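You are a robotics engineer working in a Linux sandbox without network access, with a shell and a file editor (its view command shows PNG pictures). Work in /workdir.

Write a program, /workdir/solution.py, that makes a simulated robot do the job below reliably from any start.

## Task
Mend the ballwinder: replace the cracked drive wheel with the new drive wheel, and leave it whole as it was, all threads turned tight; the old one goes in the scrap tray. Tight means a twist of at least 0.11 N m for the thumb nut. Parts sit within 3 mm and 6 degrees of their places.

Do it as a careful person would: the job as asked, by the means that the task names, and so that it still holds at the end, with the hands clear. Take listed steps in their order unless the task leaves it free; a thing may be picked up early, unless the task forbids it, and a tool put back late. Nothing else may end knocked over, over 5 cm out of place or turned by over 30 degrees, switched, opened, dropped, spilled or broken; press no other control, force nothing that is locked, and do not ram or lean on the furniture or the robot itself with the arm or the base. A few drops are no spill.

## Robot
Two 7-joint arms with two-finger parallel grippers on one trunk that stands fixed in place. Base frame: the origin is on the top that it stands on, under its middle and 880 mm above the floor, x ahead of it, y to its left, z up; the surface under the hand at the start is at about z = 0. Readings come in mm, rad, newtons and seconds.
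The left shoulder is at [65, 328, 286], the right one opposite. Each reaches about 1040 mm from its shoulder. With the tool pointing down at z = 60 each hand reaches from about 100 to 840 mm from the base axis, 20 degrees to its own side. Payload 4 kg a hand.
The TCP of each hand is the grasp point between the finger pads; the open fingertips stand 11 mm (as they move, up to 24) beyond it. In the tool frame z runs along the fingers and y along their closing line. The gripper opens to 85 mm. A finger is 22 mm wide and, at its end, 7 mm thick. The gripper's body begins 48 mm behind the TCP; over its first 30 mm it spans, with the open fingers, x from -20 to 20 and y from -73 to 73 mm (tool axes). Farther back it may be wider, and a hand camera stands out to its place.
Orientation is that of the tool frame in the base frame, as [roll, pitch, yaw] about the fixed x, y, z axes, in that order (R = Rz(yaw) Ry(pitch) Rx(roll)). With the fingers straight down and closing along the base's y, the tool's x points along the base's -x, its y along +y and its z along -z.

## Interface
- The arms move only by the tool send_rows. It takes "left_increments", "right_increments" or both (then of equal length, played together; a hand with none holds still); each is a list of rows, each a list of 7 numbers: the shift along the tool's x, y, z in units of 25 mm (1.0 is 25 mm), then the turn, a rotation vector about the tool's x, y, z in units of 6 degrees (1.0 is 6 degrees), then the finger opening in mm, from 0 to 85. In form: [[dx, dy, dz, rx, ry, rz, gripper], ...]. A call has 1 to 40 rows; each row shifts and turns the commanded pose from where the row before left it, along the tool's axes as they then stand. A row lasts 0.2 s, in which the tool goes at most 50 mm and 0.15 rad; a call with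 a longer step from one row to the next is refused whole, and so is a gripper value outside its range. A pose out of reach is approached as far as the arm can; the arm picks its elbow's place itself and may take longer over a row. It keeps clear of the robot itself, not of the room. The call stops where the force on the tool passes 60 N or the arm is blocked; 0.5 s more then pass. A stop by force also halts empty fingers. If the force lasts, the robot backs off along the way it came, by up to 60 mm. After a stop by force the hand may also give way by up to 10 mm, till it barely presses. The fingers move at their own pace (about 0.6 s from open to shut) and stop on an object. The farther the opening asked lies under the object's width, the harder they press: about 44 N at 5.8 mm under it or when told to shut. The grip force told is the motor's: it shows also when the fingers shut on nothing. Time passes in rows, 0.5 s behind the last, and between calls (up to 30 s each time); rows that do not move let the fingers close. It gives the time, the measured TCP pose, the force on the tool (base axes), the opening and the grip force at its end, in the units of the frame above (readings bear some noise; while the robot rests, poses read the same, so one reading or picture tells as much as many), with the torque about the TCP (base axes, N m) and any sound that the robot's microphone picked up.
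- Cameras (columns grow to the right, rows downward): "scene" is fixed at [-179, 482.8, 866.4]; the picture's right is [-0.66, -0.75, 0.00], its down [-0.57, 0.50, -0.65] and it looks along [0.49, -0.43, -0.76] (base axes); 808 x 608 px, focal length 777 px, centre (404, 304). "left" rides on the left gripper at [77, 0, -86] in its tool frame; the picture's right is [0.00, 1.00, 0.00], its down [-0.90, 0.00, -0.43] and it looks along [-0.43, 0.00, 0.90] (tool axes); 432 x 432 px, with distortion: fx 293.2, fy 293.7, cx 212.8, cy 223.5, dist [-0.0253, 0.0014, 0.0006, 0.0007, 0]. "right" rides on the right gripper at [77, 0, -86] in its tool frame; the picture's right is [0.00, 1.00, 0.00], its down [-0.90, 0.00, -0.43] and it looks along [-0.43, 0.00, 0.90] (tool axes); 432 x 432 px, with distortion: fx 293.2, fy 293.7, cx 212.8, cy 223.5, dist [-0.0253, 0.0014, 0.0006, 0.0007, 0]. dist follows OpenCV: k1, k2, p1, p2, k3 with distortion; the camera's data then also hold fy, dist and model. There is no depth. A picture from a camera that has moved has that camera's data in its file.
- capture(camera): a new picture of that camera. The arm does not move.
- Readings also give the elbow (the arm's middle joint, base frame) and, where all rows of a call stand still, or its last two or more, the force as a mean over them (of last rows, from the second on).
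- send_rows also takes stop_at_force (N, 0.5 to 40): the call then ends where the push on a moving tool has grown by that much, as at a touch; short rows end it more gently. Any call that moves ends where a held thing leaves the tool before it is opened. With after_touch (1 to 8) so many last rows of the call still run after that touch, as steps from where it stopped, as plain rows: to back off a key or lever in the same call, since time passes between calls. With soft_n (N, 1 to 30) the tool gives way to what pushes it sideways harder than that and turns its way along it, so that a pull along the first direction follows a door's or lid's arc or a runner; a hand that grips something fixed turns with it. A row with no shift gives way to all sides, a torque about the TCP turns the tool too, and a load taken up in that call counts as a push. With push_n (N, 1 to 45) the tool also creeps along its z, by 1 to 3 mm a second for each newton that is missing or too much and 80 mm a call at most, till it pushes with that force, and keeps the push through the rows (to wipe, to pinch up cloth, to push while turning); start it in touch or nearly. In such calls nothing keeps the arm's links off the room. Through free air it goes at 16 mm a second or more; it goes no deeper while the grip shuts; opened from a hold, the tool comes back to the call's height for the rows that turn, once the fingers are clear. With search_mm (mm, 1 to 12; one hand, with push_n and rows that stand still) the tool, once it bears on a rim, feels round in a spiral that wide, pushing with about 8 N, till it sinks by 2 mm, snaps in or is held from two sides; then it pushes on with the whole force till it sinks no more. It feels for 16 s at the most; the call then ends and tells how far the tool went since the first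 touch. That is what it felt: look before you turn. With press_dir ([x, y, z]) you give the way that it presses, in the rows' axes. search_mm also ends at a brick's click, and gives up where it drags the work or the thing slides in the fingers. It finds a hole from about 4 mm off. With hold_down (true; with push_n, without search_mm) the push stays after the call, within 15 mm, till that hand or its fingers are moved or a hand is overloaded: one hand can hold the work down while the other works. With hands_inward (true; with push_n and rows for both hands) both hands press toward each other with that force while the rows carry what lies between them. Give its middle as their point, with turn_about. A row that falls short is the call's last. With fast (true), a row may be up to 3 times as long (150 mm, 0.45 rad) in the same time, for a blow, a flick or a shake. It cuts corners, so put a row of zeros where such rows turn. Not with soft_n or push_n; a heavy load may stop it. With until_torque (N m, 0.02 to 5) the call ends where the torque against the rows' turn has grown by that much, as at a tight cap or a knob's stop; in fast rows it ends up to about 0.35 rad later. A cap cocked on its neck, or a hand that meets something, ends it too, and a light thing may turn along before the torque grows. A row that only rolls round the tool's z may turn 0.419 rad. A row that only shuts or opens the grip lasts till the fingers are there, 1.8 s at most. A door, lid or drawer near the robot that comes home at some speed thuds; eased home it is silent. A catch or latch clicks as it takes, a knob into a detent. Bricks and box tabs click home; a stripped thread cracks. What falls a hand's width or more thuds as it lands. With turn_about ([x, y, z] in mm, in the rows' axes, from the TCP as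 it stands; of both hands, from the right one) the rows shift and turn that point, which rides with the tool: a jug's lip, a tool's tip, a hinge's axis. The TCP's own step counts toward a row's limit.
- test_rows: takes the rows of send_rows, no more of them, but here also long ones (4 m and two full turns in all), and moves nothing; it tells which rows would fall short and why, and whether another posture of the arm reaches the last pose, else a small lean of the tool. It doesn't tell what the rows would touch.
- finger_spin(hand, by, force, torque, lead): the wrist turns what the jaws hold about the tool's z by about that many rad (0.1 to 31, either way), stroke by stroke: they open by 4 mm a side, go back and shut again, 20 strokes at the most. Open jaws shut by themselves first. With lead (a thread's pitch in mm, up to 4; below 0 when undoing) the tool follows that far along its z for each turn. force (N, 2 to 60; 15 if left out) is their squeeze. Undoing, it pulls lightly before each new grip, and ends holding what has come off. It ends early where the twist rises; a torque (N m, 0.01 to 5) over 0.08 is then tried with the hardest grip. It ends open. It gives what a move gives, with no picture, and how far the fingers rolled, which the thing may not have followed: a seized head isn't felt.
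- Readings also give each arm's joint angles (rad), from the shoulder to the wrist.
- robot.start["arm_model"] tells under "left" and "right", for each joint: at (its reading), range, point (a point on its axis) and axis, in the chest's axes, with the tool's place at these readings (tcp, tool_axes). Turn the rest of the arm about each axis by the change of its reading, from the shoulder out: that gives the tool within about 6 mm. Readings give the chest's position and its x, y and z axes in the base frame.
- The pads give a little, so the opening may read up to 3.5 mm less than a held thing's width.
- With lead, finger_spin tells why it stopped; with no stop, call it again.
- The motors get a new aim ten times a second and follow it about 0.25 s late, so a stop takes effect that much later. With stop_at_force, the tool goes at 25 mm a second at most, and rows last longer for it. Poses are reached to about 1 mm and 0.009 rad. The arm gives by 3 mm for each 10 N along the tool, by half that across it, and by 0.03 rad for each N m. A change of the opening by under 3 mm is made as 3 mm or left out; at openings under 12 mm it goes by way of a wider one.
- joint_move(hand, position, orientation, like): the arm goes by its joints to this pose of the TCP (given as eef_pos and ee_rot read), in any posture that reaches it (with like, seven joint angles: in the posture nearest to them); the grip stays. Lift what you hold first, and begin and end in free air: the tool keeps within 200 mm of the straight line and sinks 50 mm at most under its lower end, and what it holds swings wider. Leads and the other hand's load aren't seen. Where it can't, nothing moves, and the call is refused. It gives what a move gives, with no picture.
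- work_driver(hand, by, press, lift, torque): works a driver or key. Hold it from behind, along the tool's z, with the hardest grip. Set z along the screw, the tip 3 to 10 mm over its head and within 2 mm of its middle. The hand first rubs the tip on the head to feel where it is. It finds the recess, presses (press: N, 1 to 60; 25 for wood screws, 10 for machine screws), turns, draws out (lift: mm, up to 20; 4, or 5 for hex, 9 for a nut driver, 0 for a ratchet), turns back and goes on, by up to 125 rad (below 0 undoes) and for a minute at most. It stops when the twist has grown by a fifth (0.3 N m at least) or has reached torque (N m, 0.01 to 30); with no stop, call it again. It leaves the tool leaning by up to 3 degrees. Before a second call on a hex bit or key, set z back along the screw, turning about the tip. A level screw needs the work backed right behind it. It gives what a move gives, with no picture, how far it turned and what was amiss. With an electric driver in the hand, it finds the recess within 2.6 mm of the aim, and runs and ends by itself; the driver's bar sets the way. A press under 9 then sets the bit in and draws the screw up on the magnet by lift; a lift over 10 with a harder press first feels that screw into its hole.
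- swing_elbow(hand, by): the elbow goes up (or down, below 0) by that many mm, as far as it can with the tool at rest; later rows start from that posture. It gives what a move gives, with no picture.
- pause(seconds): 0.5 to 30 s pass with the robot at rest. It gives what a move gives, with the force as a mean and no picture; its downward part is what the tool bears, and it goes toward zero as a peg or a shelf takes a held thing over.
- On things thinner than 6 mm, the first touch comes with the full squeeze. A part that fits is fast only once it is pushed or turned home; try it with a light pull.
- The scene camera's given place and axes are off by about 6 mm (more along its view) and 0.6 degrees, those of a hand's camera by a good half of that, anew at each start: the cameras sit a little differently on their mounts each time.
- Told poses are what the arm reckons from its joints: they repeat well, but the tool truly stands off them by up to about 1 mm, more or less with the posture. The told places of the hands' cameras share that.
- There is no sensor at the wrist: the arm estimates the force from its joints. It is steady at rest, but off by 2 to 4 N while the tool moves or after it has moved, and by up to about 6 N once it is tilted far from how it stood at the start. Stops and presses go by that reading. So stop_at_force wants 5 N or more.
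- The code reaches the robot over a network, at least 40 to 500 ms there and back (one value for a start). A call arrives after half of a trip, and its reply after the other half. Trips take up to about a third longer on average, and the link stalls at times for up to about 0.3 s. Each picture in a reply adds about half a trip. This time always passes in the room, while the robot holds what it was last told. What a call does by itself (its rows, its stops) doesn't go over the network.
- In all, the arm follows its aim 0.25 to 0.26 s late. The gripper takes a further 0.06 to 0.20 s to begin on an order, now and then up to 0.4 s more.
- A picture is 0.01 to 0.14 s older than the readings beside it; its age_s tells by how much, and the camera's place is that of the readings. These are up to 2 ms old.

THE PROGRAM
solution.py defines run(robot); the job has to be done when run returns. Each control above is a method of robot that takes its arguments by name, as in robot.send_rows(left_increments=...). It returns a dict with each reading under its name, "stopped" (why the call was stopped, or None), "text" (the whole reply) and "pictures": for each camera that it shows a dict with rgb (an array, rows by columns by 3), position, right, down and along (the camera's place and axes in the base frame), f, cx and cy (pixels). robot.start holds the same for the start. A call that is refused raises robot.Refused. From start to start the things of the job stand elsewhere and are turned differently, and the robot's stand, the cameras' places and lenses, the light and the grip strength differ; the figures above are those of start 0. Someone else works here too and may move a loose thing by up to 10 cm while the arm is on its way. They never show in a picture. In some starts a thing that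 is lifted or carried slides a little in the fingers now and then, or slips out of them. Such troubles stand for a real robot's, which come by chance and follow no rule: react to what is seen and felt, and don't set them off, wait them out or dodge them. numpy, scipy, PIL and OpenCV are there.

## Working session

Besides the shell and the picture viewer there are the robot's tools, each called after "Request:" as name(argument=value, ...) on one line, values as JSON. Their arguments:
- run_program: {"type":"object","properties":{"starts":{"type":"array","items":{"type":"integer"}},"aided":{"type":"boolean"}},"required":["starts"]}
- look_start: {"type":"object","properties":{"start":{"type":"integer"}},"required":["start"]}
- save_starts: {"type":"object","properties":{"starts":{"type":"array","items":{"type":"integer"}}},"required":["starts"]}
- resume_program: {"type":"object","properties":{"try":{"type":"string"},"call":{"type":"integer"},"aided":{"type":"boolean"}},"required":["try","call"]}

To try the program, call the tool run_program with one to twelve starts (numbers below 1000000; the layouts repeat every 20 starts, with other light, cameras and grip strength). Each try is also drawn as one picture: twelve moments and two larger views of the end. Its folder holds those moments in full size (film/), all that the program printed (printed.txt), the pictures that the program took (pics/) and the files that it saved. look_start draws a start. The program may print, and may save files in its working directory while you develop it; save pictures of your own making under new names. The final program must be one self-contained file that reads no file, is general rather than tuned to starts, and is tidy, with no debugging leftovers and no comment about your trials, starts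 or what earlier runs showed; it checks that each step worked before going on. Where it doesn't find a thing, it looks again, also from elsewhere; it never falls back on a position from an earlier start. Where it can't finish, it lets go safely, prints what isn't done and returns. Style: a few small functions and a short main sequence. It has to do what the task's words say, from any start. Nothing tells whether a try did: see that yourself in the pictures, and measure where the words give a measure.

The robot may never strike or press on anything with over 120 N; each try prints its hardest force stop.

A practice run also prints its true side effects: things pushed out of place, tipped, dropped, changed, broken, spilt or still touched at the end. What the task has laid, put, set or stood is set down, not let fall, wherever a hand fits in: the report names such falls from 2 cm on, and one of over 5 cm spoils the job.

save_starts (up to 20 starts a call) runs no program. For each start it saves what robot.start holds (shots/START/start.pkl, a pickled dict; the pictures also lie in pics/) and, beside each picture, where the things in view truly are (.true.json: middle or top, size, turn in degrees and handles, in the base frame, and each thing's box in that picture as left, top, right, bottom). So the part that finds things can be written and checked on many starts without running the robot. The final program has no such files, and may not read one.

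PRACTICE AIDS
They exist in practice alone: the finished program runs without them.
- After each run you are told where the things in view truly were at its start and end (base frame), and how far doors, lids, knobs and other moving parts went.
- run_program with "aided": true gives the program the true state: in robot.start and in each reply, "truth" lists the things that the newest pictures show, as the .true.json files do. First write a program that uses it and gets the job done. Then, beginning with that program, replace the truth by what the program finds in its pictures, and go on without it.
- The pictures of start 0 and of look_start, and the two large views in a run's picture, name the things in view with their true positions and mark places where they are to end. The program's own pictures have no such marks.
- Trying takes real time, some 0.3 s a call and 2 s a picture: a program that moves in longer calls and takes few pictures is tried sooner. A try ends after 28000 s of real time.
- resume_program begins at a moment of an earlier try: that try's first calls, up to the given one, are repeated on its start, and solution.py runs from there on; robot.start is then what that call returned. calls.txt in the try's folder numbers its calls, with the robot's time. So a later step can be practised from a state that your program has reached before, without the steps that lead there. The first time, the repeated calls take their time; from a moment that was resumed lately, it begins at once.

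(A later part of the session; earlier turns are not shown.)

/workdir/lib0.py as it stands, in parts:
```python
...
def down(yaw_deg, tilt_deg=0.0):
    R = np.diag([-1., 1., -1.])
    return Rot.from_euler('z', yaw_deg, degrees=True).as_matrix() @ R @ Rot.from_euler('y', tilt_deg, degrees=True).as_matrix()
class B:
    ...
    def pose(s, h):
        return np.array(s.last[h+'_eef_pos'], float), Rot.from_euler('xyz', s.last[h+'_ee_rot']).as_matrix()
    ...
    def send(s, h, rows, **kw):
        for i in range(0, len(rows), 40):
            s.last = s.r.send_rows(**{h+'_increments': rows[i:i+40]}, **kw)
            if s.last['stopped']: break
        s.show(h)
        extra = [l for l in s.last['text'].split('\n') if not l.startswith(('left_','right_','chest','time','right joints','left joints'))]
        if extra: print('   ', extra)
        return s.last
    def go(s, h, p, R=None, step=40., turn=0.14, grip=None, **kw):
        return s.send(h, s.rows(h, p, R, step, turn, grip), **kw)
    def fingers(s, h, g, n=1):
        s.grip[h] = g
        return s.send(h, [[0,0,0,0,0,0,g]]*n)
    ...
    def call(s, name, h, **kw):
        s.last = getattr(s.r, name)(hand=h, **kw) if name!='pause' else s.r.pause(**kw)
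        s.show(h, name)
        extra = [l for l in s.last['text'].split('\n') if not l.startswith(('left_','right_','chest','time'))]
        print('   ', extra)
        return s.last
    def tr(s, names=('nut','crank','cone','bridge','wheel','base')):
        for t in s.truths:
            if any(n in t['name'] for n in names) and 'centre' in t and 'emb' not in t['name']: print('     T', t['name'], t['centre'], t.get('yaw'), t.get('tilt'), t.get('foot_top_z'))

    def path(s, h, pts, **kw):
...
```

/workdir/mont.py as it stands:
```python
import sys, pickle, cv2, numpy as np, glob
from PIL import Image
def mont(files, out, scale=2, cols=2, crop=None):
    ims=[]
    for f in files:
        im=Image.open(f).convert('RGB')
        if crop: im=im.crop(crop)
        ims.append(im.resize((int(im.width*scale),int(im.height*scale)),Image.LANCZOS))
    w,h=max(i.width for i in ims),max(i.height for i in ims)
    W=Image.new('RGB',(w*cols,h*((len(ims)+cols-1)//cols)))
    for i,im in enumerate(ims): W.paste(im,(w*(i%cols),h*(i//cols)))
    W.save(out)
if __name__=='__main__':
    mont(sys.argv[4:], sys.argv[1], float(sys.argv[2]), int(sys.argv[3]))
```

View /workdir/my/m1.png

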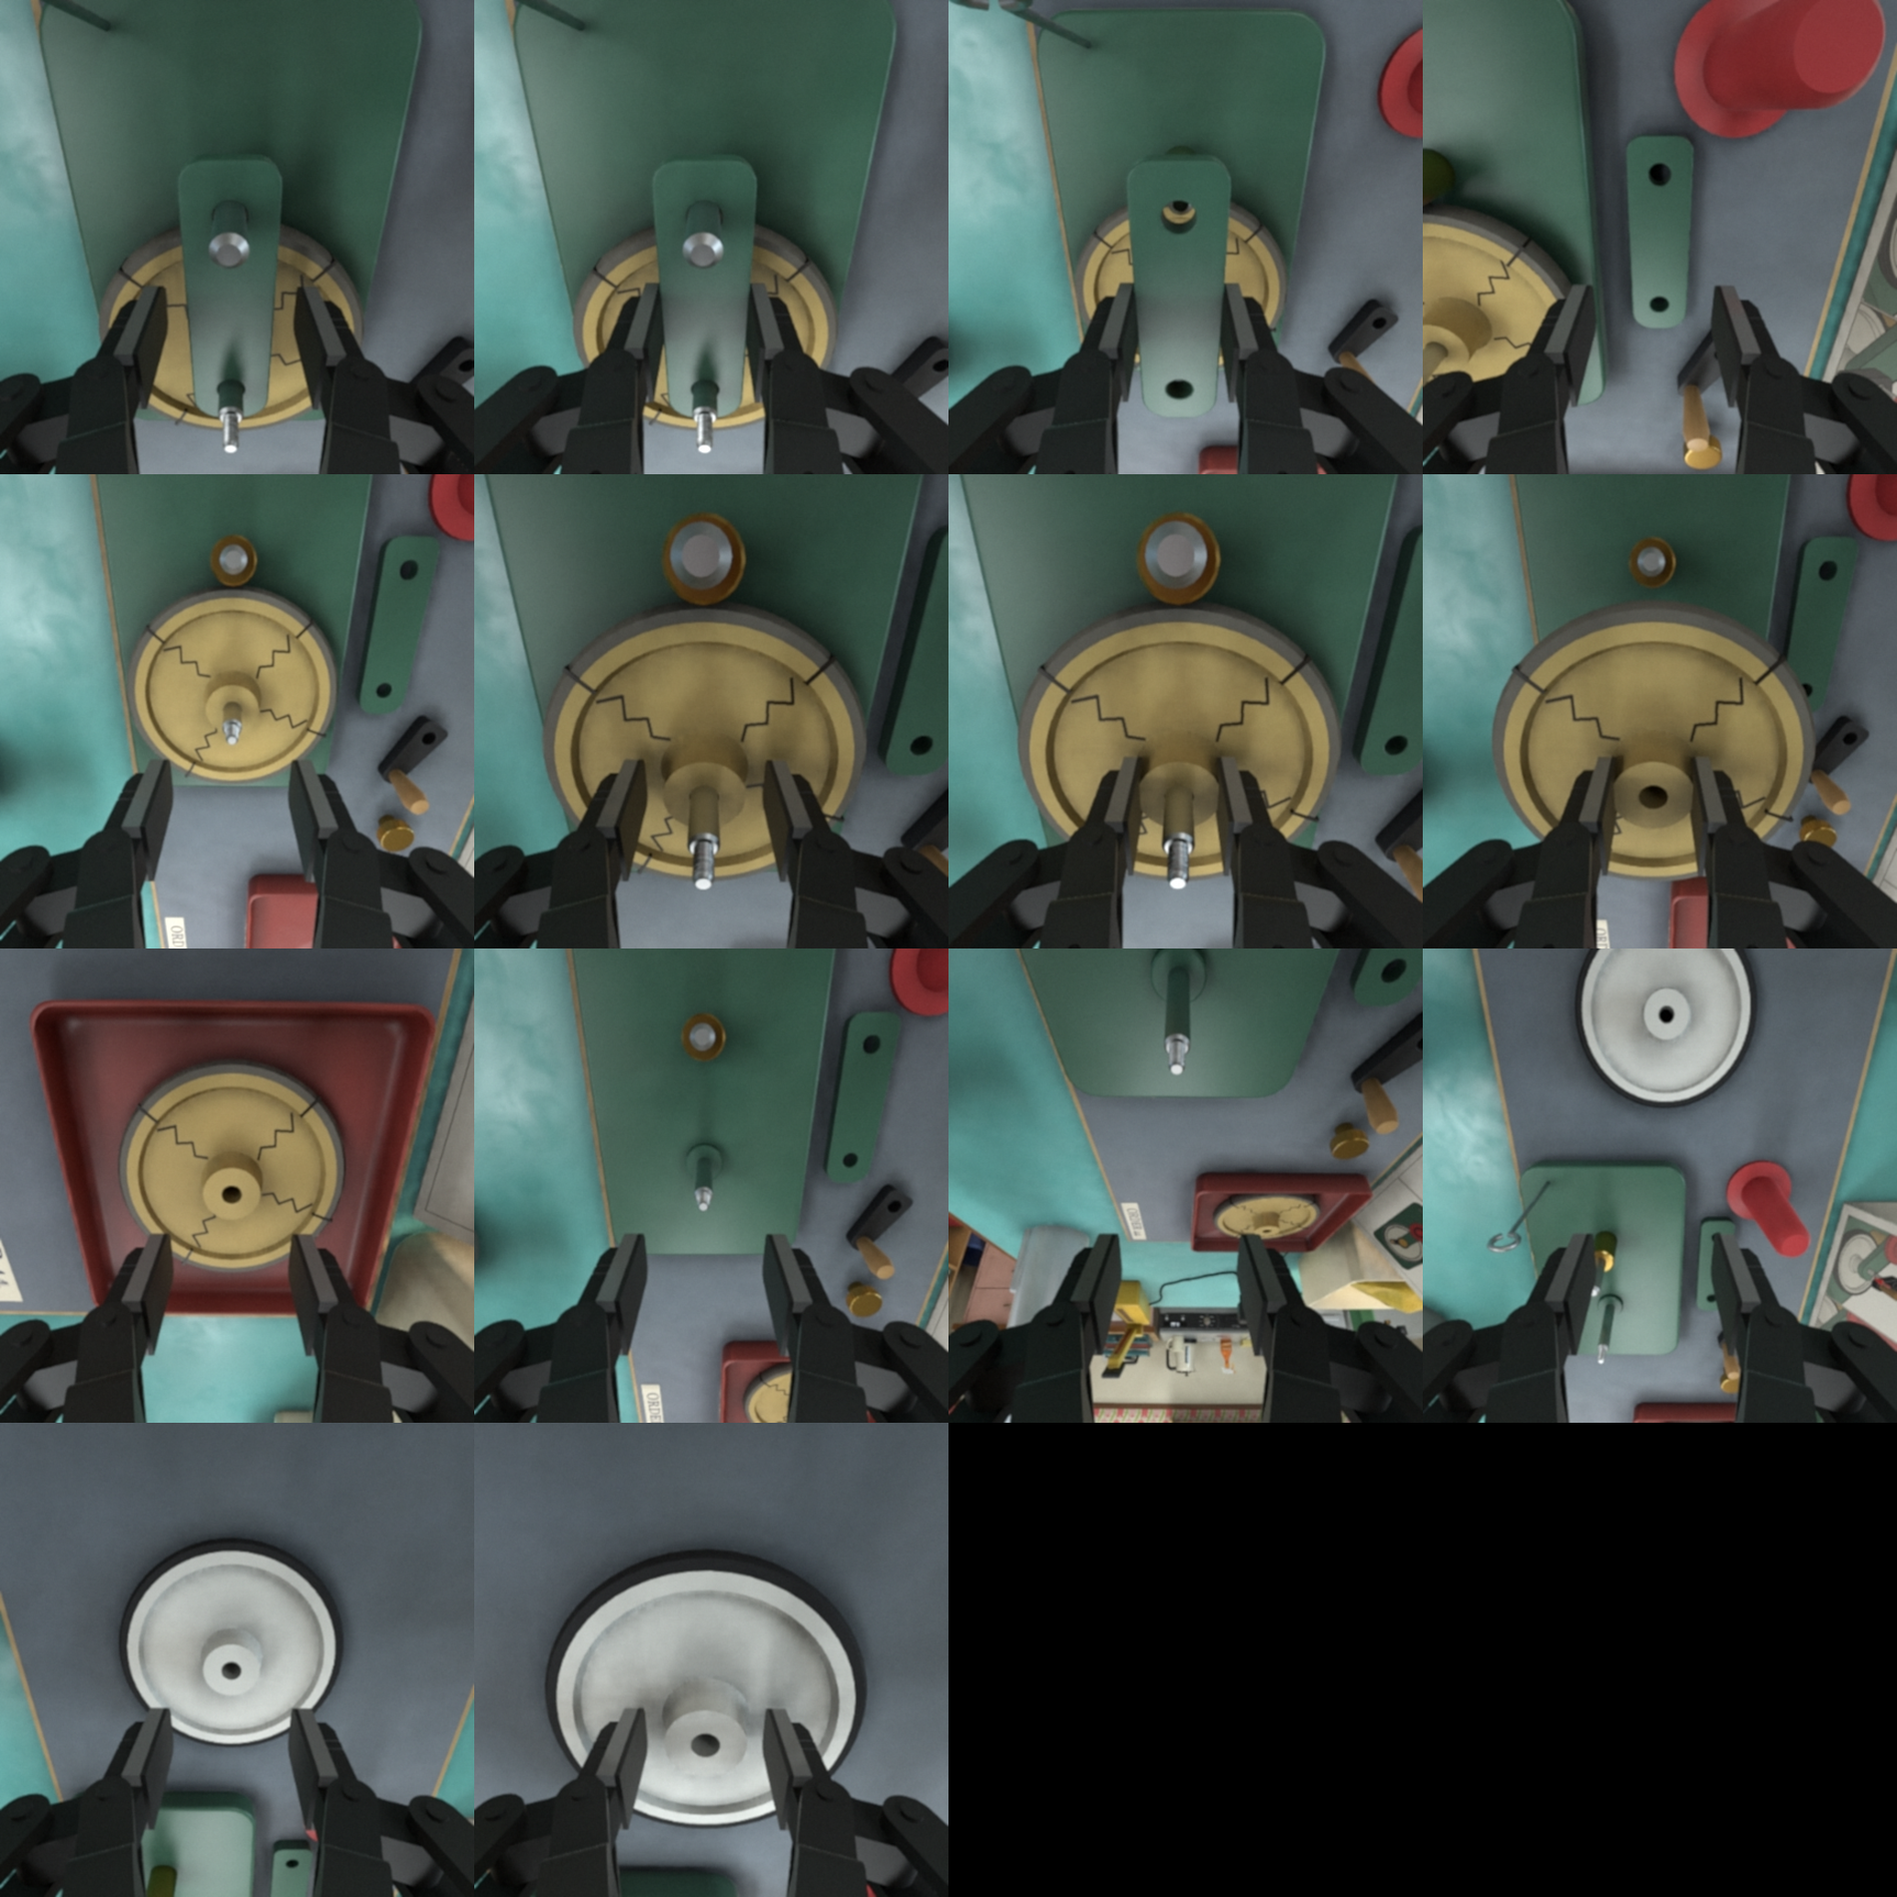

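```bash
cd /workdir; cat > ex6.py <<'E'
def run(robot):
    b = B(robot)
    sp = np.array([254., 80., 0])
    H='right'
    Z=lambda z: np.array([0,0,z])
    def cap(names, h=H):
        b.cap(h,'c%02d'%b.n); print('cap',b.n); b.n+=1; b.tr(names)
    def exact(p,R=None):
        b.go(H,p,R,step=15); 
        if np.linalg.norm((b.pose(H)[0]-p)[:2])>0.5: b.go(H,(p+b.pose(H)[0])/2,R)
    def down_to(z, f=8):
        p=b.pose(H)[0]; b.go(H,np.r_[p[:2],z],None,step=6,stop_at_force=f)
    def over(p,yaw,top):
        q=b.pose(H)[0]; b.path(H,[(np.r_[q[:2],top],None),(np.r_[p[:2],top],down(yaw))]); exact(p,down(yaw))
    b.fingers(H,18)
    over(sp+Z(145),-90,160); cap(('drive',))
    down_to(70); cap(('drive',))
    b.fingers(H,46)
    over(np.array([359,115,36.]),-89,150)
    b.fingers(H,22)
    over(sp+[0,38.5,131],-90,140); cap(('bridge',))
    down_to(82); cap(('bridge',))
    b.fingers(H,46)
    over(np.array([394,200,78.]),-120,160)
    b.fingers(H,22)
    over(sp+[0,77,168],-120,185); cap(('cone',))
    down_to(135,6); cap(('cone',))
    down_to(130,25); cap(('cone',))
    b.fingers(H,46)
    over(np.array([394.3,30.1,38.5]),-120,220)
    b.fingers(H,10)
    d=np.array([np.cos(np.radians(-120)),np.sin(np.radians(-120)),0])
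    over(sp+12*d+Z(135),-120,160); cap(('crank',))
    down_to(96); cap(('crank',))
    b.fingers(H,40)
    over(np.array([393,-50.5,48.]),-57,160)
    b.fingers(H,22)
    over(sp+Z(143),-57,160); cap(('nut',))
    down_to(122); cap(('nut',))
    for k in range(3):
        b.send(H, [[0,0,1.25*24/360/25,0,0,4,22]]*4); cap(('nut',))
        b.send(H, [[0,0,0,0,0,0,35]]+[[0,0,0,0,0,-4,35]]*4+[[0,0,0,0,0,0,22]])
E
cat lib0.py ex6.py > solution.py
```

```text
(no output)
```

Request:
resume_program(try="009_start0", call=106, aided=true)

```text
start 0: the program ran to its end; ended at 288 s after 60 calls; force stops 0; side effects: mend nut is still touched; picture: runs/010_start0/film.png
truly, at the start (base frame, mm): drive wheel middle [307.0, 340.0, 25.0], turned -8.0 degrees; winder bridge middle [254.0, 118.0, 69.0], turned -90.0 degrees; winder crank middle [246.0, 64.0, 99.0], turned -120.0 degrees; winder cone middle [254.0, 157.0, 119.0], turned -90.0 degrees; thumb nut middle [254.0, 80.0, 99.0], turned -90.0 degrees; cracked drive wheel middle [254.0, 80.0, 51.0], turned -90.0 degrees; scrap tray top [360.0, -205.0, 16.0], turned -90.0 degrees; paste dauber middle [500.0, 370.0, 30.0], turned 90.0 degrees; leaflet middle [580.0, -28.0, 133.0], turned -90.0 degrees; paste pot middle [510.0, 450.0, 15.0], turned -90.0 degrees; winder repair board middle [320.0, 115.0, 6.0], turned -90.0 degrees; ballwinder base middle [254.0, 115.0, 71.0], turned -90.0 degrees; scrap tray middle [360.0, -205.0, 25.0], turned -90.0 degrees; pattern weight middle [620.0, 520.0, 23.0], turned 90.0 degrees; card embosser crank middle [790.0, 338.0, 115.0], turned to 0.0 degrees (shut 0.0, open 360.0); pattern weight middle [620.0, 600.0, 23.0], turned 90.0 degrees
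truly, at the end (base frame, mm): drive wheel middle [254.0, 80.0, 51.0], turned -9.0 degrees; winder bridge middle [364.0, 111.0, 17.0], turned -90.0 degrees; winder crank middle [245.0, 64.0, 89.0], turned -120.0 degrees; winder cone middle [254.0, 157.0, 119.0], turned -89.0 degrees; thumb nut middle [254.0, 80.0, 104.0], turned -114.0 degrees; cracked drive wheel middle [360.0, -204.0, 29.0], turned -90.0 degrees; scrap tray top [360.0, -205.0, 16.0], turned -90.0 degrees; ballwinder base middle [254.0, 115.0, 71.0], turned -90.0 degrees; winder repair board middle [320.0, 115.0, 6.0], turned -90.0 degrees; paste dauber middle [500.0, 370.0, 30.0], turned 90.0 degrees; paste pot middle [510.0, 450.0, 15.0], turned -90.0 degrees; scrap tray middle [360.0, -205.0, 25.0], turned -90.0 degrees; leaflet middle [580.0, -28.0, 133.0], turned -90.0 degrees; pattern weight middle [620.0, 520.0, 23.0], turned 90.0 degrees; pattern weight middle [620.0, 600.0, 23.0], turned 90.0 degrees; repair ticket middle [430.0, 760.0, 1.0], turned -90.0 degrees
truly, parts that move: card embosser crank turns from 0 (shut) to 360 (open) degrees: 0 at the start, 0 to 0 on the way, 0 at the end; card embosser roller yoke slides from 0 (shut) to 4 (open) mm: 0 at the start, 0 to 0 on the way, 0 at the end; card embosser roller turns from 0 (shut) to 360 (open) degrees: 0 at the start, 0 to 0 on the way, 0 at the end; card embosser lower roller turns from 0 (shut) to 360 (open) degrees: 0 at the start, 0 to 0 on the way, 0 at the end
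02, -0.45, -0.01] w 22.1 43.7 
cap 7
     T winder crank [246.0, 64.0, 134.0] -120.0 0 [109.0, 159.0]
 t 258.9 r [247.8, 69.8, 94.9] yaw -120.1 [-0.02 -0.45] F [-0.5, -0.2, 0.7] T [0.24, -0.06, 0.3] w 22.1 44.3 
cap 8
     T winder crank [246.0, 65.0, 94.0] -120.0 0 [69.0, 119.0]
 t 260.3 r [247.8, 69.8, 95.2] yaw -120.1 [-0.02 -0.45] F [-0.5, -1.0, 1.2] T [0.23, 0.0, 0.31] w 40.1 0.1 
 t 262.9 r [393.8, -50.2, 160.1] yaw -56.8 [-0.11  0.54] F [-0.8, 1.4, 0.5] T [-0.42, -0.15, -0.02] w 40.1 0.0 
 t 265.1 r [392.8, -51.3, 47.4] yaw -57.0 [-0.08 -0.05] F [-0.6, 2.4, 1.4] T [-0.36, -0.11, -0.02] w 40.1 0.0 
 t 265.9 r [393.2, -51.0, 47.5] yaw -57.0 [-0.02 -0.01] F [-1.4, 2.2, 0.2] T [-0.31, -0.25, -0.01] w 40.1 0.0 
 t 267.1 r [394.1, -50.6, 48.5] yaw -57.0 [-0.02 -0.01] F [-1.0, 2.1, 0.9] T [-0.4, -0.28, 0.15] w 27.9 33.4 
 t 269.3 r [252.5, 80.1, 158.4] yaw -57.0 [ 0.08 -0.29] F [1.2, 0.6, 1.3] T [-0.05, 0.2, 0.08] w 27.9 33.8 
 t 270.3 r [254.1, 80.3, 143.3] yaw -57.0 [ 0.02 -0.19] F [-0.9, -0.2, 0.3] T [0.02, -0.11, 0.16] w 27.9 34.4 
cap 9
     T thumb nut [254.0, 80.0, 119.0] 177.0 0 [107.0, 130.0]
 t 272.1 r [253.9, 79.9, 129.8] yaw -56.9 [ 0.05 -0.24] F [-0.1, 1.0, 1.5] T [-0.23, -0.08, 0.13] w 27.9 34.3 stopped in row 4 (right hand): the force on the tool changed by as much as was asked; the commanded pose now lies on the row's line, as far along as the tool got
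    ["stopped in row 4 (right hand): the force on the tool changed by as much as was asked; the commanded pose now lies on the row's line, as far along as the tool got"]
cap 10
     T thumb nut [254.0, 80.0, 105.0] 177.0 0 [93.0, 116.0]
 t 274.0 r [253.0, 80.1, 129.6] yaw -152.9 [-0.04  0.08] F [-2.8, -2.9, -1.7] T [0.15, -0.18, 0.2] w 27.9 33.9 
cap 11
     T thumb nut [254.0, 80.0, 105.0] 80.0 0 [93.0, 116.0]
 t 277.2 r [254.0, 79.6, 129.5] yaw -56.6 [-0.27  0.03] F [-3.3, -0.6, 3.1] T [-0.29, -0.36, 0.13] w 27.5 33.8 
 t 279.0 r [252.8, 79.8, 129.2] yaw -153.2 [-0.09  0.18] F [-3.4, -1.1, 1.6] T [-0.24, -0.03, 0.16] w 27.5 34.1 
cap 12
     T thumb nut [254.0, 80.0, 104.0] -17.0 0 [93.0, 116.0]
 t 282.4 r [254.0, 79.7, 128.9] yaw -56.9 [-0.17  0.09] F [-0.8, -2.5, 2.1] T [-0.02, 0.38, 0.16] w 27.9 36.6 
 t 284.2 r [253.1, 80.0, 128.4] yaw -153.5 [-0.25  0.24] F [-2.8, -2.1, 0.1] T [-0.22, -0.21, 0.17] w 27.9 36.4 
cap 13
     T thumb nut [254.0, 80.0, 104.0] -113.0 0 [93.0, 116.0]
 t 287.5 r [253.6, 80.1, 128.7] yaw -57.0 [-0.17 -0.11] F [-0.1, 0.7, 0.8] T [-0.19, 0.11, 0.03] w 27.9 33.3
```

```bash
cd /workdir; D=$(ls -d runs/* | tail -1); echo $D; cat $D/printed.txt | grep -v "T cracked\|\[\"stopped" | cut -c1-130 | head -90; tail -3 $D/calls.txt; python3 mont.py my/m1.png 1.0 4 $(ls $D/pics/*_right.png | tail -14| head -12)
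```

```text
runs/010_start0
 t 207.5 r [306.8, 340.9, 47.9] yaw -89.9 [-0.21 -0.17] F [-1.5, 0.7, 2.7] T [0.17, -0.07, 0.2] w 29.6 43.5 
 t 211.1 r [253.4, 78.7, 159.1] yaw -90.0 [ 0.21 -0.23] F [-0.2, 0.5, -0.5] T [-0.29, -0.11, 0.23] w 29.6 44.0 
 t 211.8 r [254.1, 80.5, 145.1] yaw -90.0 [-0.21  0.23] F [-0.5, 0.1, -0.4] T [-0.14, -0.09, 0.16] w 29.6 43.6 
 t 212.7 r [253.3, 80.5, 144.9] yaw -90.0 [ 0.21 -0.23] F [-0.8, 0.4, 0.2] T [-0.1, -0.25, 0.16] w 29.6 44.0 
cap 0
     T drive wheel [254.0, 80.0, 122.0] -9.0 1 [108.0, 136.0]
 t 216.8 r [253.8, 80.4, 74.0] yaw -90.0 [ 0.21 -0.23] F [-0.5, 1.6, 0.4] T [-0.41, -0.15, 0.04] w 29.6 44.3 stopped in row 13 (ri
cap 1
     T drive wheel [254.0, 80.0, 51.0] -9.0 0 [38.0, 65.0]
 t 217.9 r [253.7, 80.5, 73.9] yaw -90.0 [ 0.21 -0.23] F [-0.4, 1.9, 0.3] T [-0.4, -0.13, 0.05] w 45.9 0.0 
 t 219.7 r [359.5, 113.9, 149.4] yaw -89.1 [-0.21  0.28] F [-0.3, 2.0, -0.6] T [-0.33, -0.06, 0.31] w 45.9 0.0 
 t 221.9 r [359.5, 115.4, 47.2] yaw -88.9 [-0.49  0.11] F [-2.2, -5.6, 21.1] T [-0.15, 0.61, 0.27] w 46.9 4.6 
 t 222.7 r [359.8, 115.6, 47.0] yaw -88.6 [-0.61  0.1 ] F [-2.1, -8.6, 30.8] T [0.04, 0.96, 0.29] w 47.3 5.9 
 t 223.7 r [361.7, 119.2, 45.9] yaw -89.1 [0.95 0.19] F [-2.0, -0.6, 25.7] T [-0.25, -0.09, 0.16] w 20.1 4.3 
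 t 225.5 r [251.8, 115.2, 126.0] yaw -90.1 [ 0.03 -0.4 ] F [1.2, 1.3, 0.6] T [-0.06, 0.11, 0.17] w 22.8 0.1 
 t 226.3 r [253.7, 118.4, 130.4] yaw -90.1 [-0.32 -0.4 ] F [-0.3, 0.1, -0.1] T [-0.1, -0.07, 0.14] w 22.8 0.0 
cap 2
     T winder bridge [364.0, 111.0, 17.0] -90.0 0 [12.0, 22.0]
 t 229.0 r [253.4, 118.7, 81.7] yaw -90.0 [-0.03 -0.23] F [0.4, 1.5, 1.7] T [-0.26, -0.08, 0.17] w 22.8 0.0 
cap 3
     T winder bridge [364.0, 111.0, 17.0] -90.0 0 [12.0, 22.0]
 t 230.2 r [253.6, 118.8, 81.9] yaw -90.1 [-0.03 -0.11] F [0.6, 1.6, 2.1] T [-0.27, -0.03, 0.14] w 45.9 0.0 
 t 232.4 r [394.0, 199.9, 159.1] yaw -119.8 [-0.32  0.32] F [0.1, -0.2, 2.3] T [0.12, 0.2, 0.17] w 45.9 0.1 
 t 234.2 r [394.6, 199.7, 77.5] yaw -119.7 [ 0.18 -0.1 ] F [0.3, 0.2, 2.1] T [0.0, -0.01, 0.11] w 45.9 0.0 
 t 235.0 r [394.2, 199.5, 78.9] yaw -120.2 [ 0.18 -0.1 ] F [-1.4, 1.3, 0.4] T [-0.2, -0.16, 0.13] w 45.9 0.0 
 t 236.7 r [394.3, 199.6, 79.1] yaw -120.2 [ 0.18 -0.1 ] F [-0.1, 0.9, 3.2] T [-0.14, 0.1, 0.08] w 29.2 42.7 
 t 238.7 r [253.6, 156.9, 185.3] yaw -120.3 [-0.18  0.1 ] F [-0.8, 1.2, 0.2] T [-0.17, -0.08, 0.19] w 29.2 42.8 
 t 239.7 r [254.5, 157.7, 167.6] yaw -119.8 [-0.26 -0.05] F [-0.5, -0.7, 1.8] T [0.08, -0.08, 0.16] w 29.2 43.1 
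 t 240.5 r [255.0, 157.4, 168.5] yaw -119.8 [ 0.04 -0.35] F [-1.3, 0.4, 0.4] T [0.03, -0.23, 0.13] w 29.2 42.5 
cap 4
     T winder cone [255.0, 157.0, 146.0] -90.0 0 [101.0, 191.0]
 t 242.7 r [253.7, 156.6, 142.7] yaw -119.8 [ 0.24 -0.  ] F [-0.9, 0.1, 1.5] T [-0.01, 0.03, 0.22] w 29.2 43.0 stopped in row 6 (r
cap 5
     T winder cone [254.0, 156.0, 121.0] -90.0 0 [75.0, 166.0]
 t 244.0 r [254.3, 157.3, 142.4] yaw -119.7 [0.29 0.1 ] F [-3.3, -6.1, 22.7] T [-0.18, 0.11, 0.18] w 29.2 43.0 
cap 6
     T winder cone [254.0, 157.0, 120.0] -89.0 0 [75.0, 165.0]
 t 245.6 r [254.6, 157.8, 142.7] yaw -119.7 [0.29 0.1 ] F [-0.2, 0.2, 2.4] T [-0.13, -0.01, 0.16] w 45.6 0.0 
    ['heard: snap']
 t 247.6 r [394.5, 28.7, 207.9] yaw -120.0 [-0.24  0.  ] F [1.4, -0.6, 2.8] T [0.02, 0.11, 0.1] w 45.6 0.0 
 t 250.6 r [394.0, 29.3, 37.8] yaw -120.0 [-0.12 -0.26] F [1.1, 0.8, 1.6] T [-0.11, 0.02, 0.07] w 45.6 0.0 
 t 251.4 r [394.6, 29.8, 38.0] yaw -120.0 [0.19 0.15] F [-0.7, 2.0, 0.8] T [-0.29, -0.34, 0.22] w 45.6 0.0 
 t 252.6 r [394.6, 29.8, 38.2] yaw -120.0 [0.19 0.15] F [-0.6, 2.1, 1.4] T [-0.3, -0.33, 0.23] w 22.1 43.9 
 t 254.8 r [247.4, 70.5, 159.9] yaw -120.1 [ 0.22 -0.26] F [-0.9, 1.5, 1.5] T [-0.14, -0.17, 0.22] w 22.1 43.3 
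 t 255.8 r [247.5, 69.7, 134.9] yaw -120.1 [-0.06  0.3 ] F [-1.3, -0.5, 0.1] T [0.16, -0.21, 0.08] w 22.1 45.0 
 t 256.6 r [248.6, 69.2, 135.1] yaw -120.2 [-0.02 -0.45] F [-2.6, -0.7, 2.0] T [0.02, -0.45, -0.01] w 22.1 43.7 
cap 7
     T winder crank [246.0, 64.0, 134.0] -120.0 0 [109.0, 159.0]
 t 258.9 r [247.8, 69.8, 94.9] yaw -120.1 [-0.02 -0.45] F [-0.5, -0.2, 0.7] T [0.24, -0.06, 0.3] w 22.1 44.3 
cap 8
     T winder crank [246.0, 65.0, 94.0] -120.0 0 [69.0, 119.0]
 t 260.3 r [247.8, 69.8, 95.2] yaw -120.1 [-0.02 -0.45] F [-0.5, -1.0, 1.2] T [0.23, 0.0, 0.31] w 40.1 0.1 
 t 262.9 r [393.8, -50.2, 160.1] yaw -56.8 [-0.11  0.54] F [-0.8, 1.4, 0.5] T [-0.42, -0.15, -0.02] w 40.1 0.0 
 t 265.1 r [392.8, -51.3, 47.4] yaw -57.0 [-0.08 -0.05] F [-0.6, 2.4, 1.4] T [-0.36, -0.11, -0.02] w 40.1 0.0 
 t 265.9 r [393.2, -51.0, 47.5] yaw -57.0 [-0.02 -0.01] F [-1.4, 2.2, 0.2] T [-0.31, -0.25, -0.01] w 40.1 0.0 
 t 267.1 r [394.1, -50.6, 48.5] yaw -57.0 [-0.02 -0.01] F [-1.0, 2.1, 0.9] T [-0.4, -0.28, 0.15] w 27.9 33.4 
 t 269.3 r [252.5, 80.1, 158.4] yaw -57.0 [ 0.08 -0.29] F [1.2, 0.6, 1.3] T [-0.05, 0.2, 0.08] w 27.9 33.8 
 t 270.3 r [254.1, 80.3, 143.3] yaw -57.0 [ 0.02 -0.19] F [-0.9, -0.2, 0.3] T [0.02, -0.11, 0.16] w 27.9 34.4 
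cap 9
     T thumb nut [254.0, 80.0, 119.0] 177.0 0 [107.0, 130.0]
 t 272.1 r [253.9, 79.9, 129.8] yaw -56.9 [ 0.05 -0.24] F [-0.1, 1.0, 1.5] T [-0.23, -0.08, 0.13] w 27.9 34.3 stopped in row 4 (ri
cap 10
     T thumb nut [254.0, 80.0, 105.0] 177.0 0 [93.0, 116.0]
 t 274.0 r [253.0, 80.1, 129.6] yaw -152.9 [-0.04  0.08] F [-2.8, -2.9, -1.7] T [0.15, -0.18, 0.2] w 27.9 33.9 
cap 11
     T thumb nut [254.0, 80.0, 105.0] 80.0 0 [93.0, 116.0]
 t 277.2 r [254.0, 79.6, 129.5] yaw -56.6 [-0.27  0.03] F [-3.3, -0.6, 3.1] T [-0.29, -0.36, 0.13] w 27.5 33.8 
 t 279.0 r [252.8, 79.8, 129.2] yaw -153.2 [-0.09  0.18] F [-3.4, -1.1, 1.6] T [-0.24, -0.03, 0.16] w 27.5 34.1 
cap 12
     T thumb nut [254.0, 80.0, 104.0] -17.0 0 [93.0, 116.0]
 t 282.4 r [254.0, 79.7, 128.9] yaw -56.9 [-0.17  0.09] F [-0.8, -2.5, 2.1] T [-0.02, 0.38, 0.16] w 27.9 36.6 
 t 284.2 r [253.1, 80.0, 128.4] yaw -153.5 [-0.25  0.24] F [-2.8, -2.1, 0.1] T [-0.22, -0.21, 0.17] w 27.9 36.4 
cap 13
     T thumb nut [254.0, 80.0, 104.0] -113.0 0 [93.0, 116.0]
 t 287.5 r [253.6, 80.1, 128.7] yaw -57.0 [-0.17 -0.11] F [-0.1, 0.7, 0.8] T [-0.19, 0.11, 0.03] w 27.9 33.3 
164 284.2 s send_rows
165 284.3 s capture
166 287.5 s send_rows
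```

View /workdir/my/m1.png

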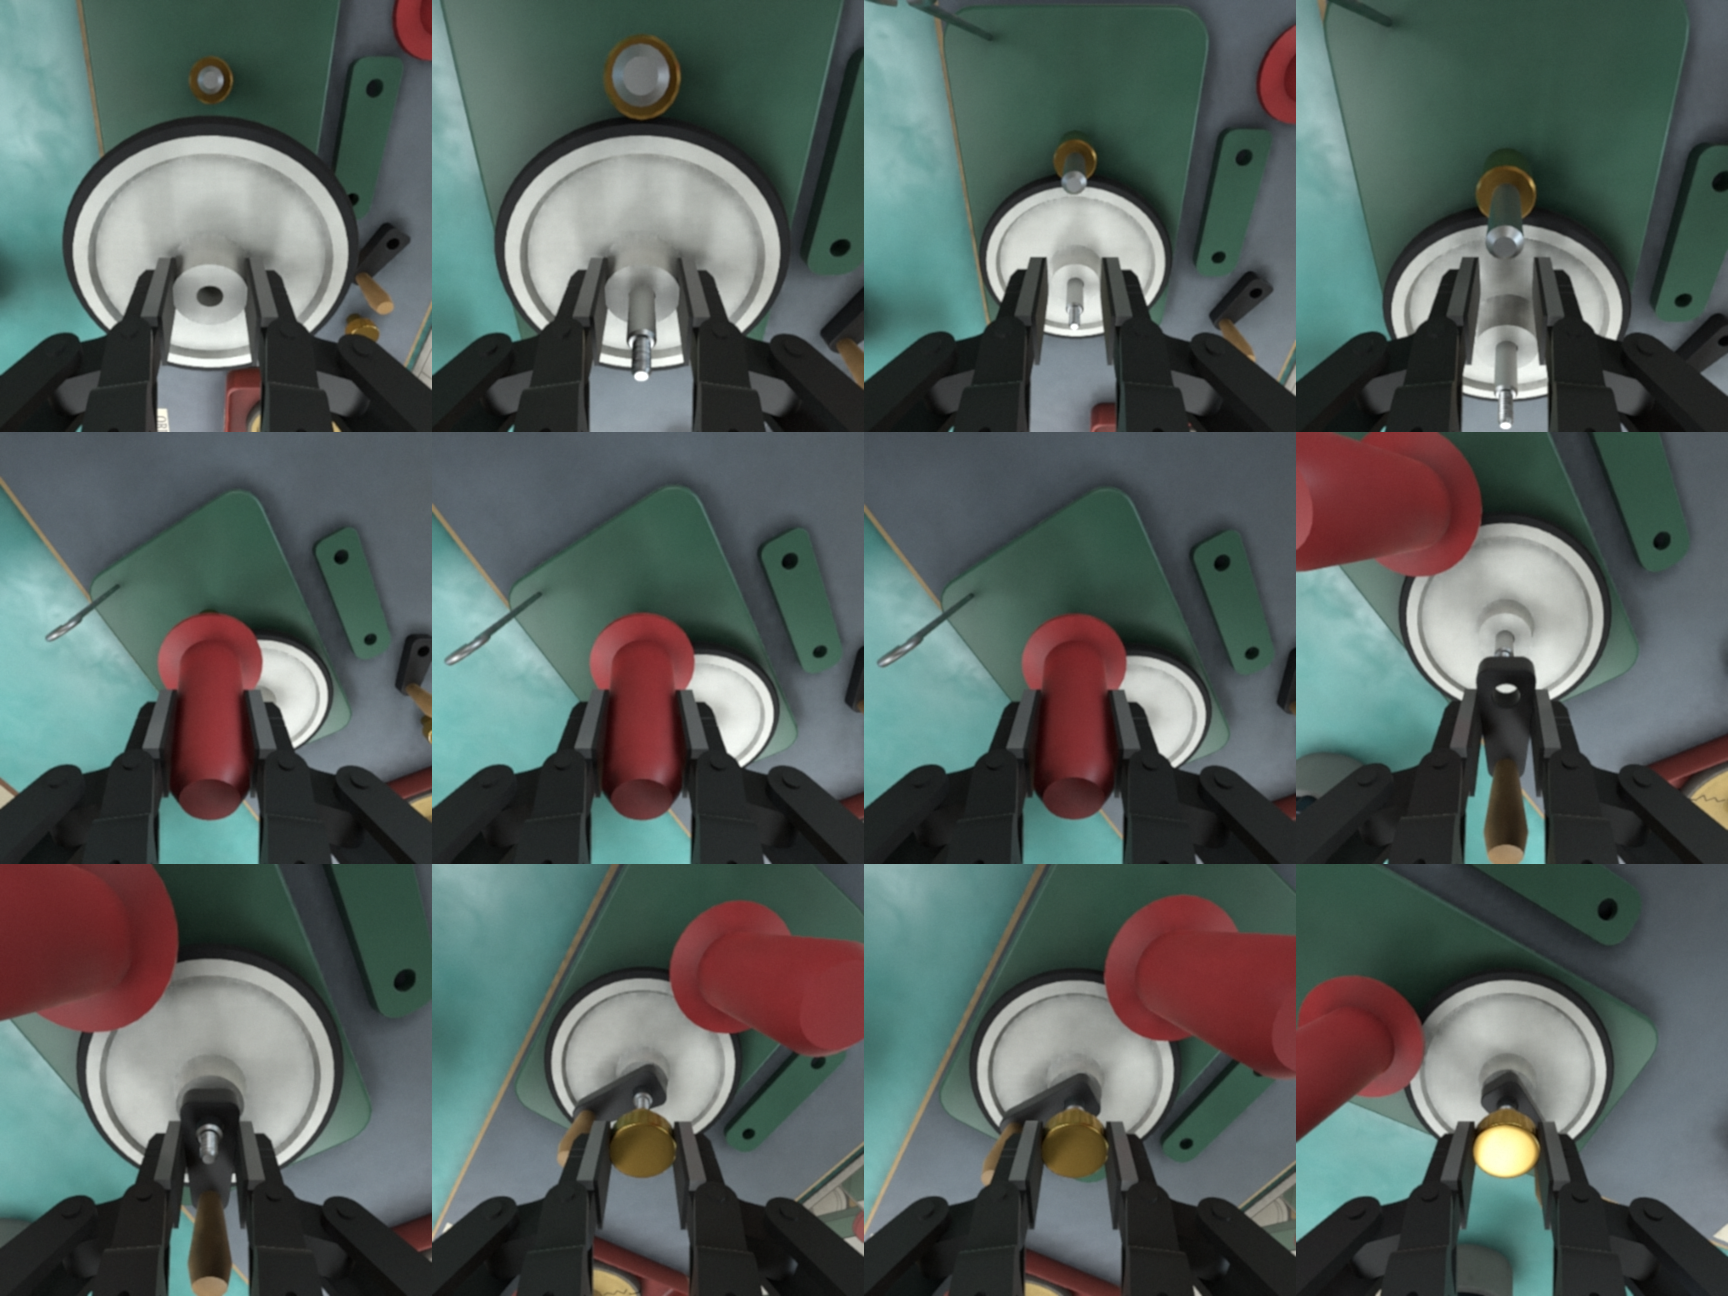

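```bash
cd /workdir; cat > ex7.py <<'E'
def run(robot):
    b = B(robot)
    H='right'
    def cap(names, h=H):
        b.cap(h,'c%02d'%b.n); b.n+=1; b.tr(names)
    turn=[[0,0,1.25*24/360/25,0,0,4,22]]*4
    back=[[0,0,0,0,0,0,35]]+[[0,0,0,0,0,-4,35]]*4+[[0,0,0,0,0,0,22]]
    for k in range(3):
        b.send(H, (turn+back)*4)
    cap(('nut',))
    for k in range(9):
        b.send(H, turn, until_torque=0.12); 
        if b.last['stopped']: break
        b.send(H, back)
    cap(('nut',))
    b.call('pause',H,seconds=0.5)
    for k in range(14):
        b.send(H, [[0,0,0,0,0,(1 if k<6 else 3)/6,22]])
        if k%4==3: cap(('nut','base'))
E
cat lib0.py ex7.py > solution.py
```

```text
(no output)
```

Request:
resume_program(try="010_start0", call=166, aided=true)

```text
start 0: the program ran to its end; ended at 349 s after 24 calls; force stops 0; side effects: mend nut is still touched; picture: runs/011_start0/film.png
truly, at the start (base frame, mm): drive wheel middle [307.0, 340.0, 25.0], turned -8.0 degrees; winder bridge middle [254.0, 118.0, 69.0], turned -90.0 degrees; winder crank middle [246.0, 64.0, 99.0], turned -120.0 degrees; winder cone middle [254.0, 157.0, 119.0], turned -90.0 degrees; thumb nut middle [254.0, 80.0, 99.0], turned -90.0 degrees; cracked drive wheel middle [254.0, 80.0, 51.0], turned -90.0 degrees; scrap tray top [360.0, -205.0, 16.0], turned -90.0 degrees; paste dauber middle [500.0, 370.0, 30.0], turned 90.0 degrees; leaflet middle [580.0, -28.0, 133.0], turned -90.0 degrees; paste pot middle [510.0, 450.0, 15.0], turned -90.0 degrees; winder repair board middle [320.0, 115.0, 6.0], turned -90.0 degrees; ballwinder base middle [254.0, 115.0, 71.0], turned -90.0 degrees; scrap tray middle [360.0, -205.0, 25.0], turned -90.0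 degrees; pattern weight middle [620.0, 520.0, 23.0], turned 90.0 degrees; card embosser crank middle [790.0, 338.0, 115.0], turned to 0.0 degrees (shut 0.0, open 360.0); pattern weight middle [620.0, 600.0, 23.0], turned 90.0 degrees
truly, at the end (base frame, mm): drive wheel middle [254.0, 80.0, 51.0], turned -9.0 degrees; winder bridge middle [364.0, 111.0, 17.0], turned -90.0 degrees; winder crank middle [245.0, 64.0, 89.0], turned -120.0 degrees; winder cone middle [254.0, 157.0, 119.0], turned -90.0 degrees; thumb nut middle [254.0, 80.0, 101.0], turned 131.0 degrees; cracked drive wheel middle [360.0, -204.0, 29.0], turned -90.0 degrees; scrap tray top [360.0, -205.0, 16.0], turned -90.0 degrees; ballwinder base middle [254.0, 115.0, 71.0], turned -90.0 degrees; winder repair board middle [320.0, 115.0, 6.0], turned -90.0 degrees; paste dauber middle [500.0, 370.0, 30.0], turned 90.0 degrees; paste pot middle [510.0, 450.0, 15.0], turned -90.0 degrees; scrap tray middle [360.0, -205.0, 25.0], turned -90.0 degrees; leaflet middle [580.0, -28.0, 133.0], turned -90.0 degrees; pattern weight middle [620.0, 520.0, 23.0], turned 90.0 degrees; pattern weight middle [620.0, 600.0, 23.0], turned 90.0 degrees; repair ticket middle [430.0, 760.0, 1.0], turned -90.0 degrees
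truly, parts that move: card embosser crank turns from 0 (shut) to 360 (open) degrees: 0 at the start, 0 to 0 on the way, 0 at the end; card embosser roller yoke slides from 0 (shut) to 4 (open) mm: 0 at the start, 0 to 0 on the way, 0 at the end; card embosser roller turns from 0 (shut) to 360 (open) degrees: 0 at the start, 0 to 0 on the way, 0 at the end; card embosser lower roller turns from 0 (shut) to 360 (open) degrees: 0 at the start, 0 to 0 on the way, 0 at the end
b nut [254.0, 80.0, 101.0] -158.0 0 [89.0, 112.0]
 t 336.4 r [253.2, 79.8, 123.5] yaw -98.1 [-0.2   0.03] F [-1.2, 1.3, 0.9] T [-0.21, -0.08, 0.22] w 27.5 26.5 stopped in row 3 (right hand): the torque grew by the amount asked; the commanded pose is now the measured one
    ['stopped in row 3 (right hand): the torque grew by the amount asked; the commanded pose is now the measured one']
     T thumb nut [254.0, 80.0, 101.0] 161.0 0 [89.0, 112.0]
pause t 337.6 r [253.2, 79.8, 123.5] yaw -98.0 [-0.2   0.03] F [-1.1, 1.5, 1.0] T [-0.18, -0.11, 0.24] w 27.5 26.3 
    []
 t 338.5 r [253.2, 79.8, 123.5] yaw -99.0 [-0.2   0.03] F [-0.2, 0.3, 0.6] T [0.06, -0.2, 0.19] w 27.5 26.7 
 t 339.3 r [253.2, 79.8, 123.5] yaw -100.0 [-0.2   0.04] F [-1.7, 1.6, 1.0] T [-0.24, -0.29, 0.06] w 27.5 26.4 
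 t 340.1 r [253.2, 79.8, 123.5] yaw -101.0 [-0.2   0.04] F [-0.4, 0.7, 0.8] T [-0.03, -0.01, 0.11] w 27.5 26.4 
 t 340.9 r [253.2, 79.8, 123.5] yaw -101.9 [-0.2   0.04] F [0.6, 2.4, 1.2] T [-0.2, 0.18, 0.23] w 27.5 26.0 
     T thumb nut [254.0, 80.0, 101.0] 157.0 0 [89.0, 112.0]
     T ballwinder base [254.0, 115.0, 71.0] -90.0 0 [12.0, 131.0]
 t 341.8 r [253.2, 79.8, 123.5] yaw -102.9 [-0.2   0.05] F [0.4, 1.5, -0.4] T [-0.09, 0.14, 0.28] w 27.5 26.3 
 t 342.6 r [253.2, 79.8, 123.5] yaw -103.9 [-0.2   0.05] F [0.6, 0.7, 1.5] T [-0.09, 0.09, 0.12] w 27.5 26.1 
 t 343.4 r [253.2, 79.8, 123.5] yaw -107.0 [-0.2   0.06] F [1.1, 0.8, 1.5] T [-0.12, -0.02, 0.11] w 27.5 26.4 
 t 344.2 r [253.2, 79.8, 123.5] yaw -109.8 [-0.19  0.07] F [1.0, 1.2, 0.4] T [-0.12, 0.0, 0.18] w 27.5 26.4 
     T thumb nut [254.0, 80.0, 101.0] 149.0 0 [89.0, 112.0]
     T ballwinder base [254.0, 115.0, 71.0] -90.0 0 [12.0, 131.0]
 t 345.2 r [253.1, 79.8, 123.5] yaw -112.9 [-0.19  0.08] F [-0.8, 0.6, 0.5] T [-0.06, -0.13, 0.21] w 27.5 25.8 
 t 346.0 r [253.1, 79.8, 123.5] yaw -116.2 [-0.18  0.09] F [-0.1, 1.6, 0.1] T [-0.12, 0.08, 0.14] w 27.5 25.8 
 t 346.8 r [253.1, 79.8, 123.5] yaw -119.0 [-0.18  0.1 ] F [-0.8, 0.3, 1.2] T [-0.05, -0.14, 0.19] w 27.5 26.5 
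 t 347.6 r [253.1, 79.8, 123.4] yaw -122.1 [-0.17  0.11] F [0.8, -0.3, 1.1] T [0.04, 0.31, 0.25] w 27.5 25.9 
     T thumb nut [254.0, 80.0, 101.0] 137.0 0 [89.0, 112.0]
     T ballwinder base [254.0, 115.0, 71.0] -90.0 0 [12.0, 131.0]
 t 348.6 r [253.1, 79.8, 123.4] yaw -124.8 [-0.17  0.12] F [-0.5, 0.2, 2.3] T [0.0, -0.07, 0.07] w 27.5 26.7 
 t 349.4 r [253.1, 79.8, 123.4] yaw -127.9 [-0.16  0.13] F [-1.7, 0.0, 0.3] T [0.02, -0.24, 0.21] w 27.5 26.5
```

```bash
cd /workdir; D=$(ls -d runs/* | tail -1); echo $D; head -12 $D/printed.txt | cut -c1-230
```

```text
runs/011_start0
 t 303.4 r [253.9, 79.6, 127.7] yaw -56.8 [-0.17  0.09] F [-2.9, -1.4, 4.7] T [-0.22, 0.03, 0.07] w 27.9 36.4 
 t 318.7 r [253.5, 80.3, 125.6] yaw -56.9 [0.02 0.35] F [-0.8, 3.3, 0.2] T [-0.19, 0.1, 0.15] w 27.9 32.7 
 t 334.5 r [253.5, 79.8, 123.9] yaw -57.0 [-0.17 -0.11] F [-1.9, -1.3, 2.3] T [-0.18, -0.14, 0.03] w 27.5 26.1 
     T thumb nut [254.0, 80.0, 101.0] -158.0 0 [89.0, 112.0]
 t 336.4 r [253.2, 79.8, 123.5] yaw -98.1 [-0.2   0.03] F [-1.2, 1.3, 0.9] T [-0.21, -0.08, 0.22] w 27.5 26.5 stopped in row 3 (right hand): the torque grew by the amount asked; the commanded pose is now the measured one
    ['stopped in row 3 (right hand): the torque grew by the amount asked; the commanded pose is now the measured one']
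     T thumb nut [254.0, 80.0, 101.0] 161.0 0 [89.0, 112.0]
pause t 337.6 r [253.2, 79.8, 123.5] yaw -98.0 [-0.2   0.03] F [-1.1, 1.5, 1.0] T [-0.18, -0.11, 0.24] w 27.5 26.3 
    []
 t 338.5 r [253.2, 79.8, 123.5] yaw -99.0 [-0.2   0.03] F [-0.2, 0.3, 0.6] T [0.06, -0.2, 0.19] w 27.5 26.7 
 t 339.3 r [253.2, 79.8, 123.5] yaw -100.0 [-0.2   0.04] F [-1.7, 1.6, 1.0] T [-0.24, -0.29, 0.06] w 27.5 26.4 
 t 340.1 r [253.2, 79.8, 123.5] yaw -101.0 [-0.2   0.04] F [-0.4, 0.7, 0.8] T [-0.03, -0.01, 0.11] w 27.5 26.4 
```

```bash
cd /workdir; tail -2 runs/011_start0/calls.txt; cat > ex7.py <<'E'
def run(robot):
    b = B(robot)
    H='right'
    def cap(names, h=H):
        b.cap(h,'c%02d'%b.n); b.n+=1; b.tr(names)
    turn=[[0,0,1.0*24/360/25,0,0,4,22]]*4
    back=[[0,0,0,0,0,0,35]]+[[0,0,0,0,0,-4,35]]*4+[[0,0,0,0,0,0,22]]
    def reset():
        b.path(H,[(None,None,dict(grip=35)),(np.r_[254,80,b.pose(H)[0][2]],down(-57),dict(turn=0.14)),(None,None,dict(grip=22))])
    reset()
    for k in range(9):
        b.send(H, turn, until_torque=0.3); cap(('nut',))
        if b.last['stopped']: break
        b.send(H, back)
    b.call('pause',H,seconds=1)
    for k in range(10):
        b.send(H, [[0,0,0,0,0,(2 if k<4 else 5)/6,22]]+[[0,0,0,0,0,0,22]]*2)
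        if k%2==1: cap(('nut','base'))
E
cat lib0.py ex7.py > solution.py
```

```text
189 348.6 s send_rows
190 349.4 s send_rows
```

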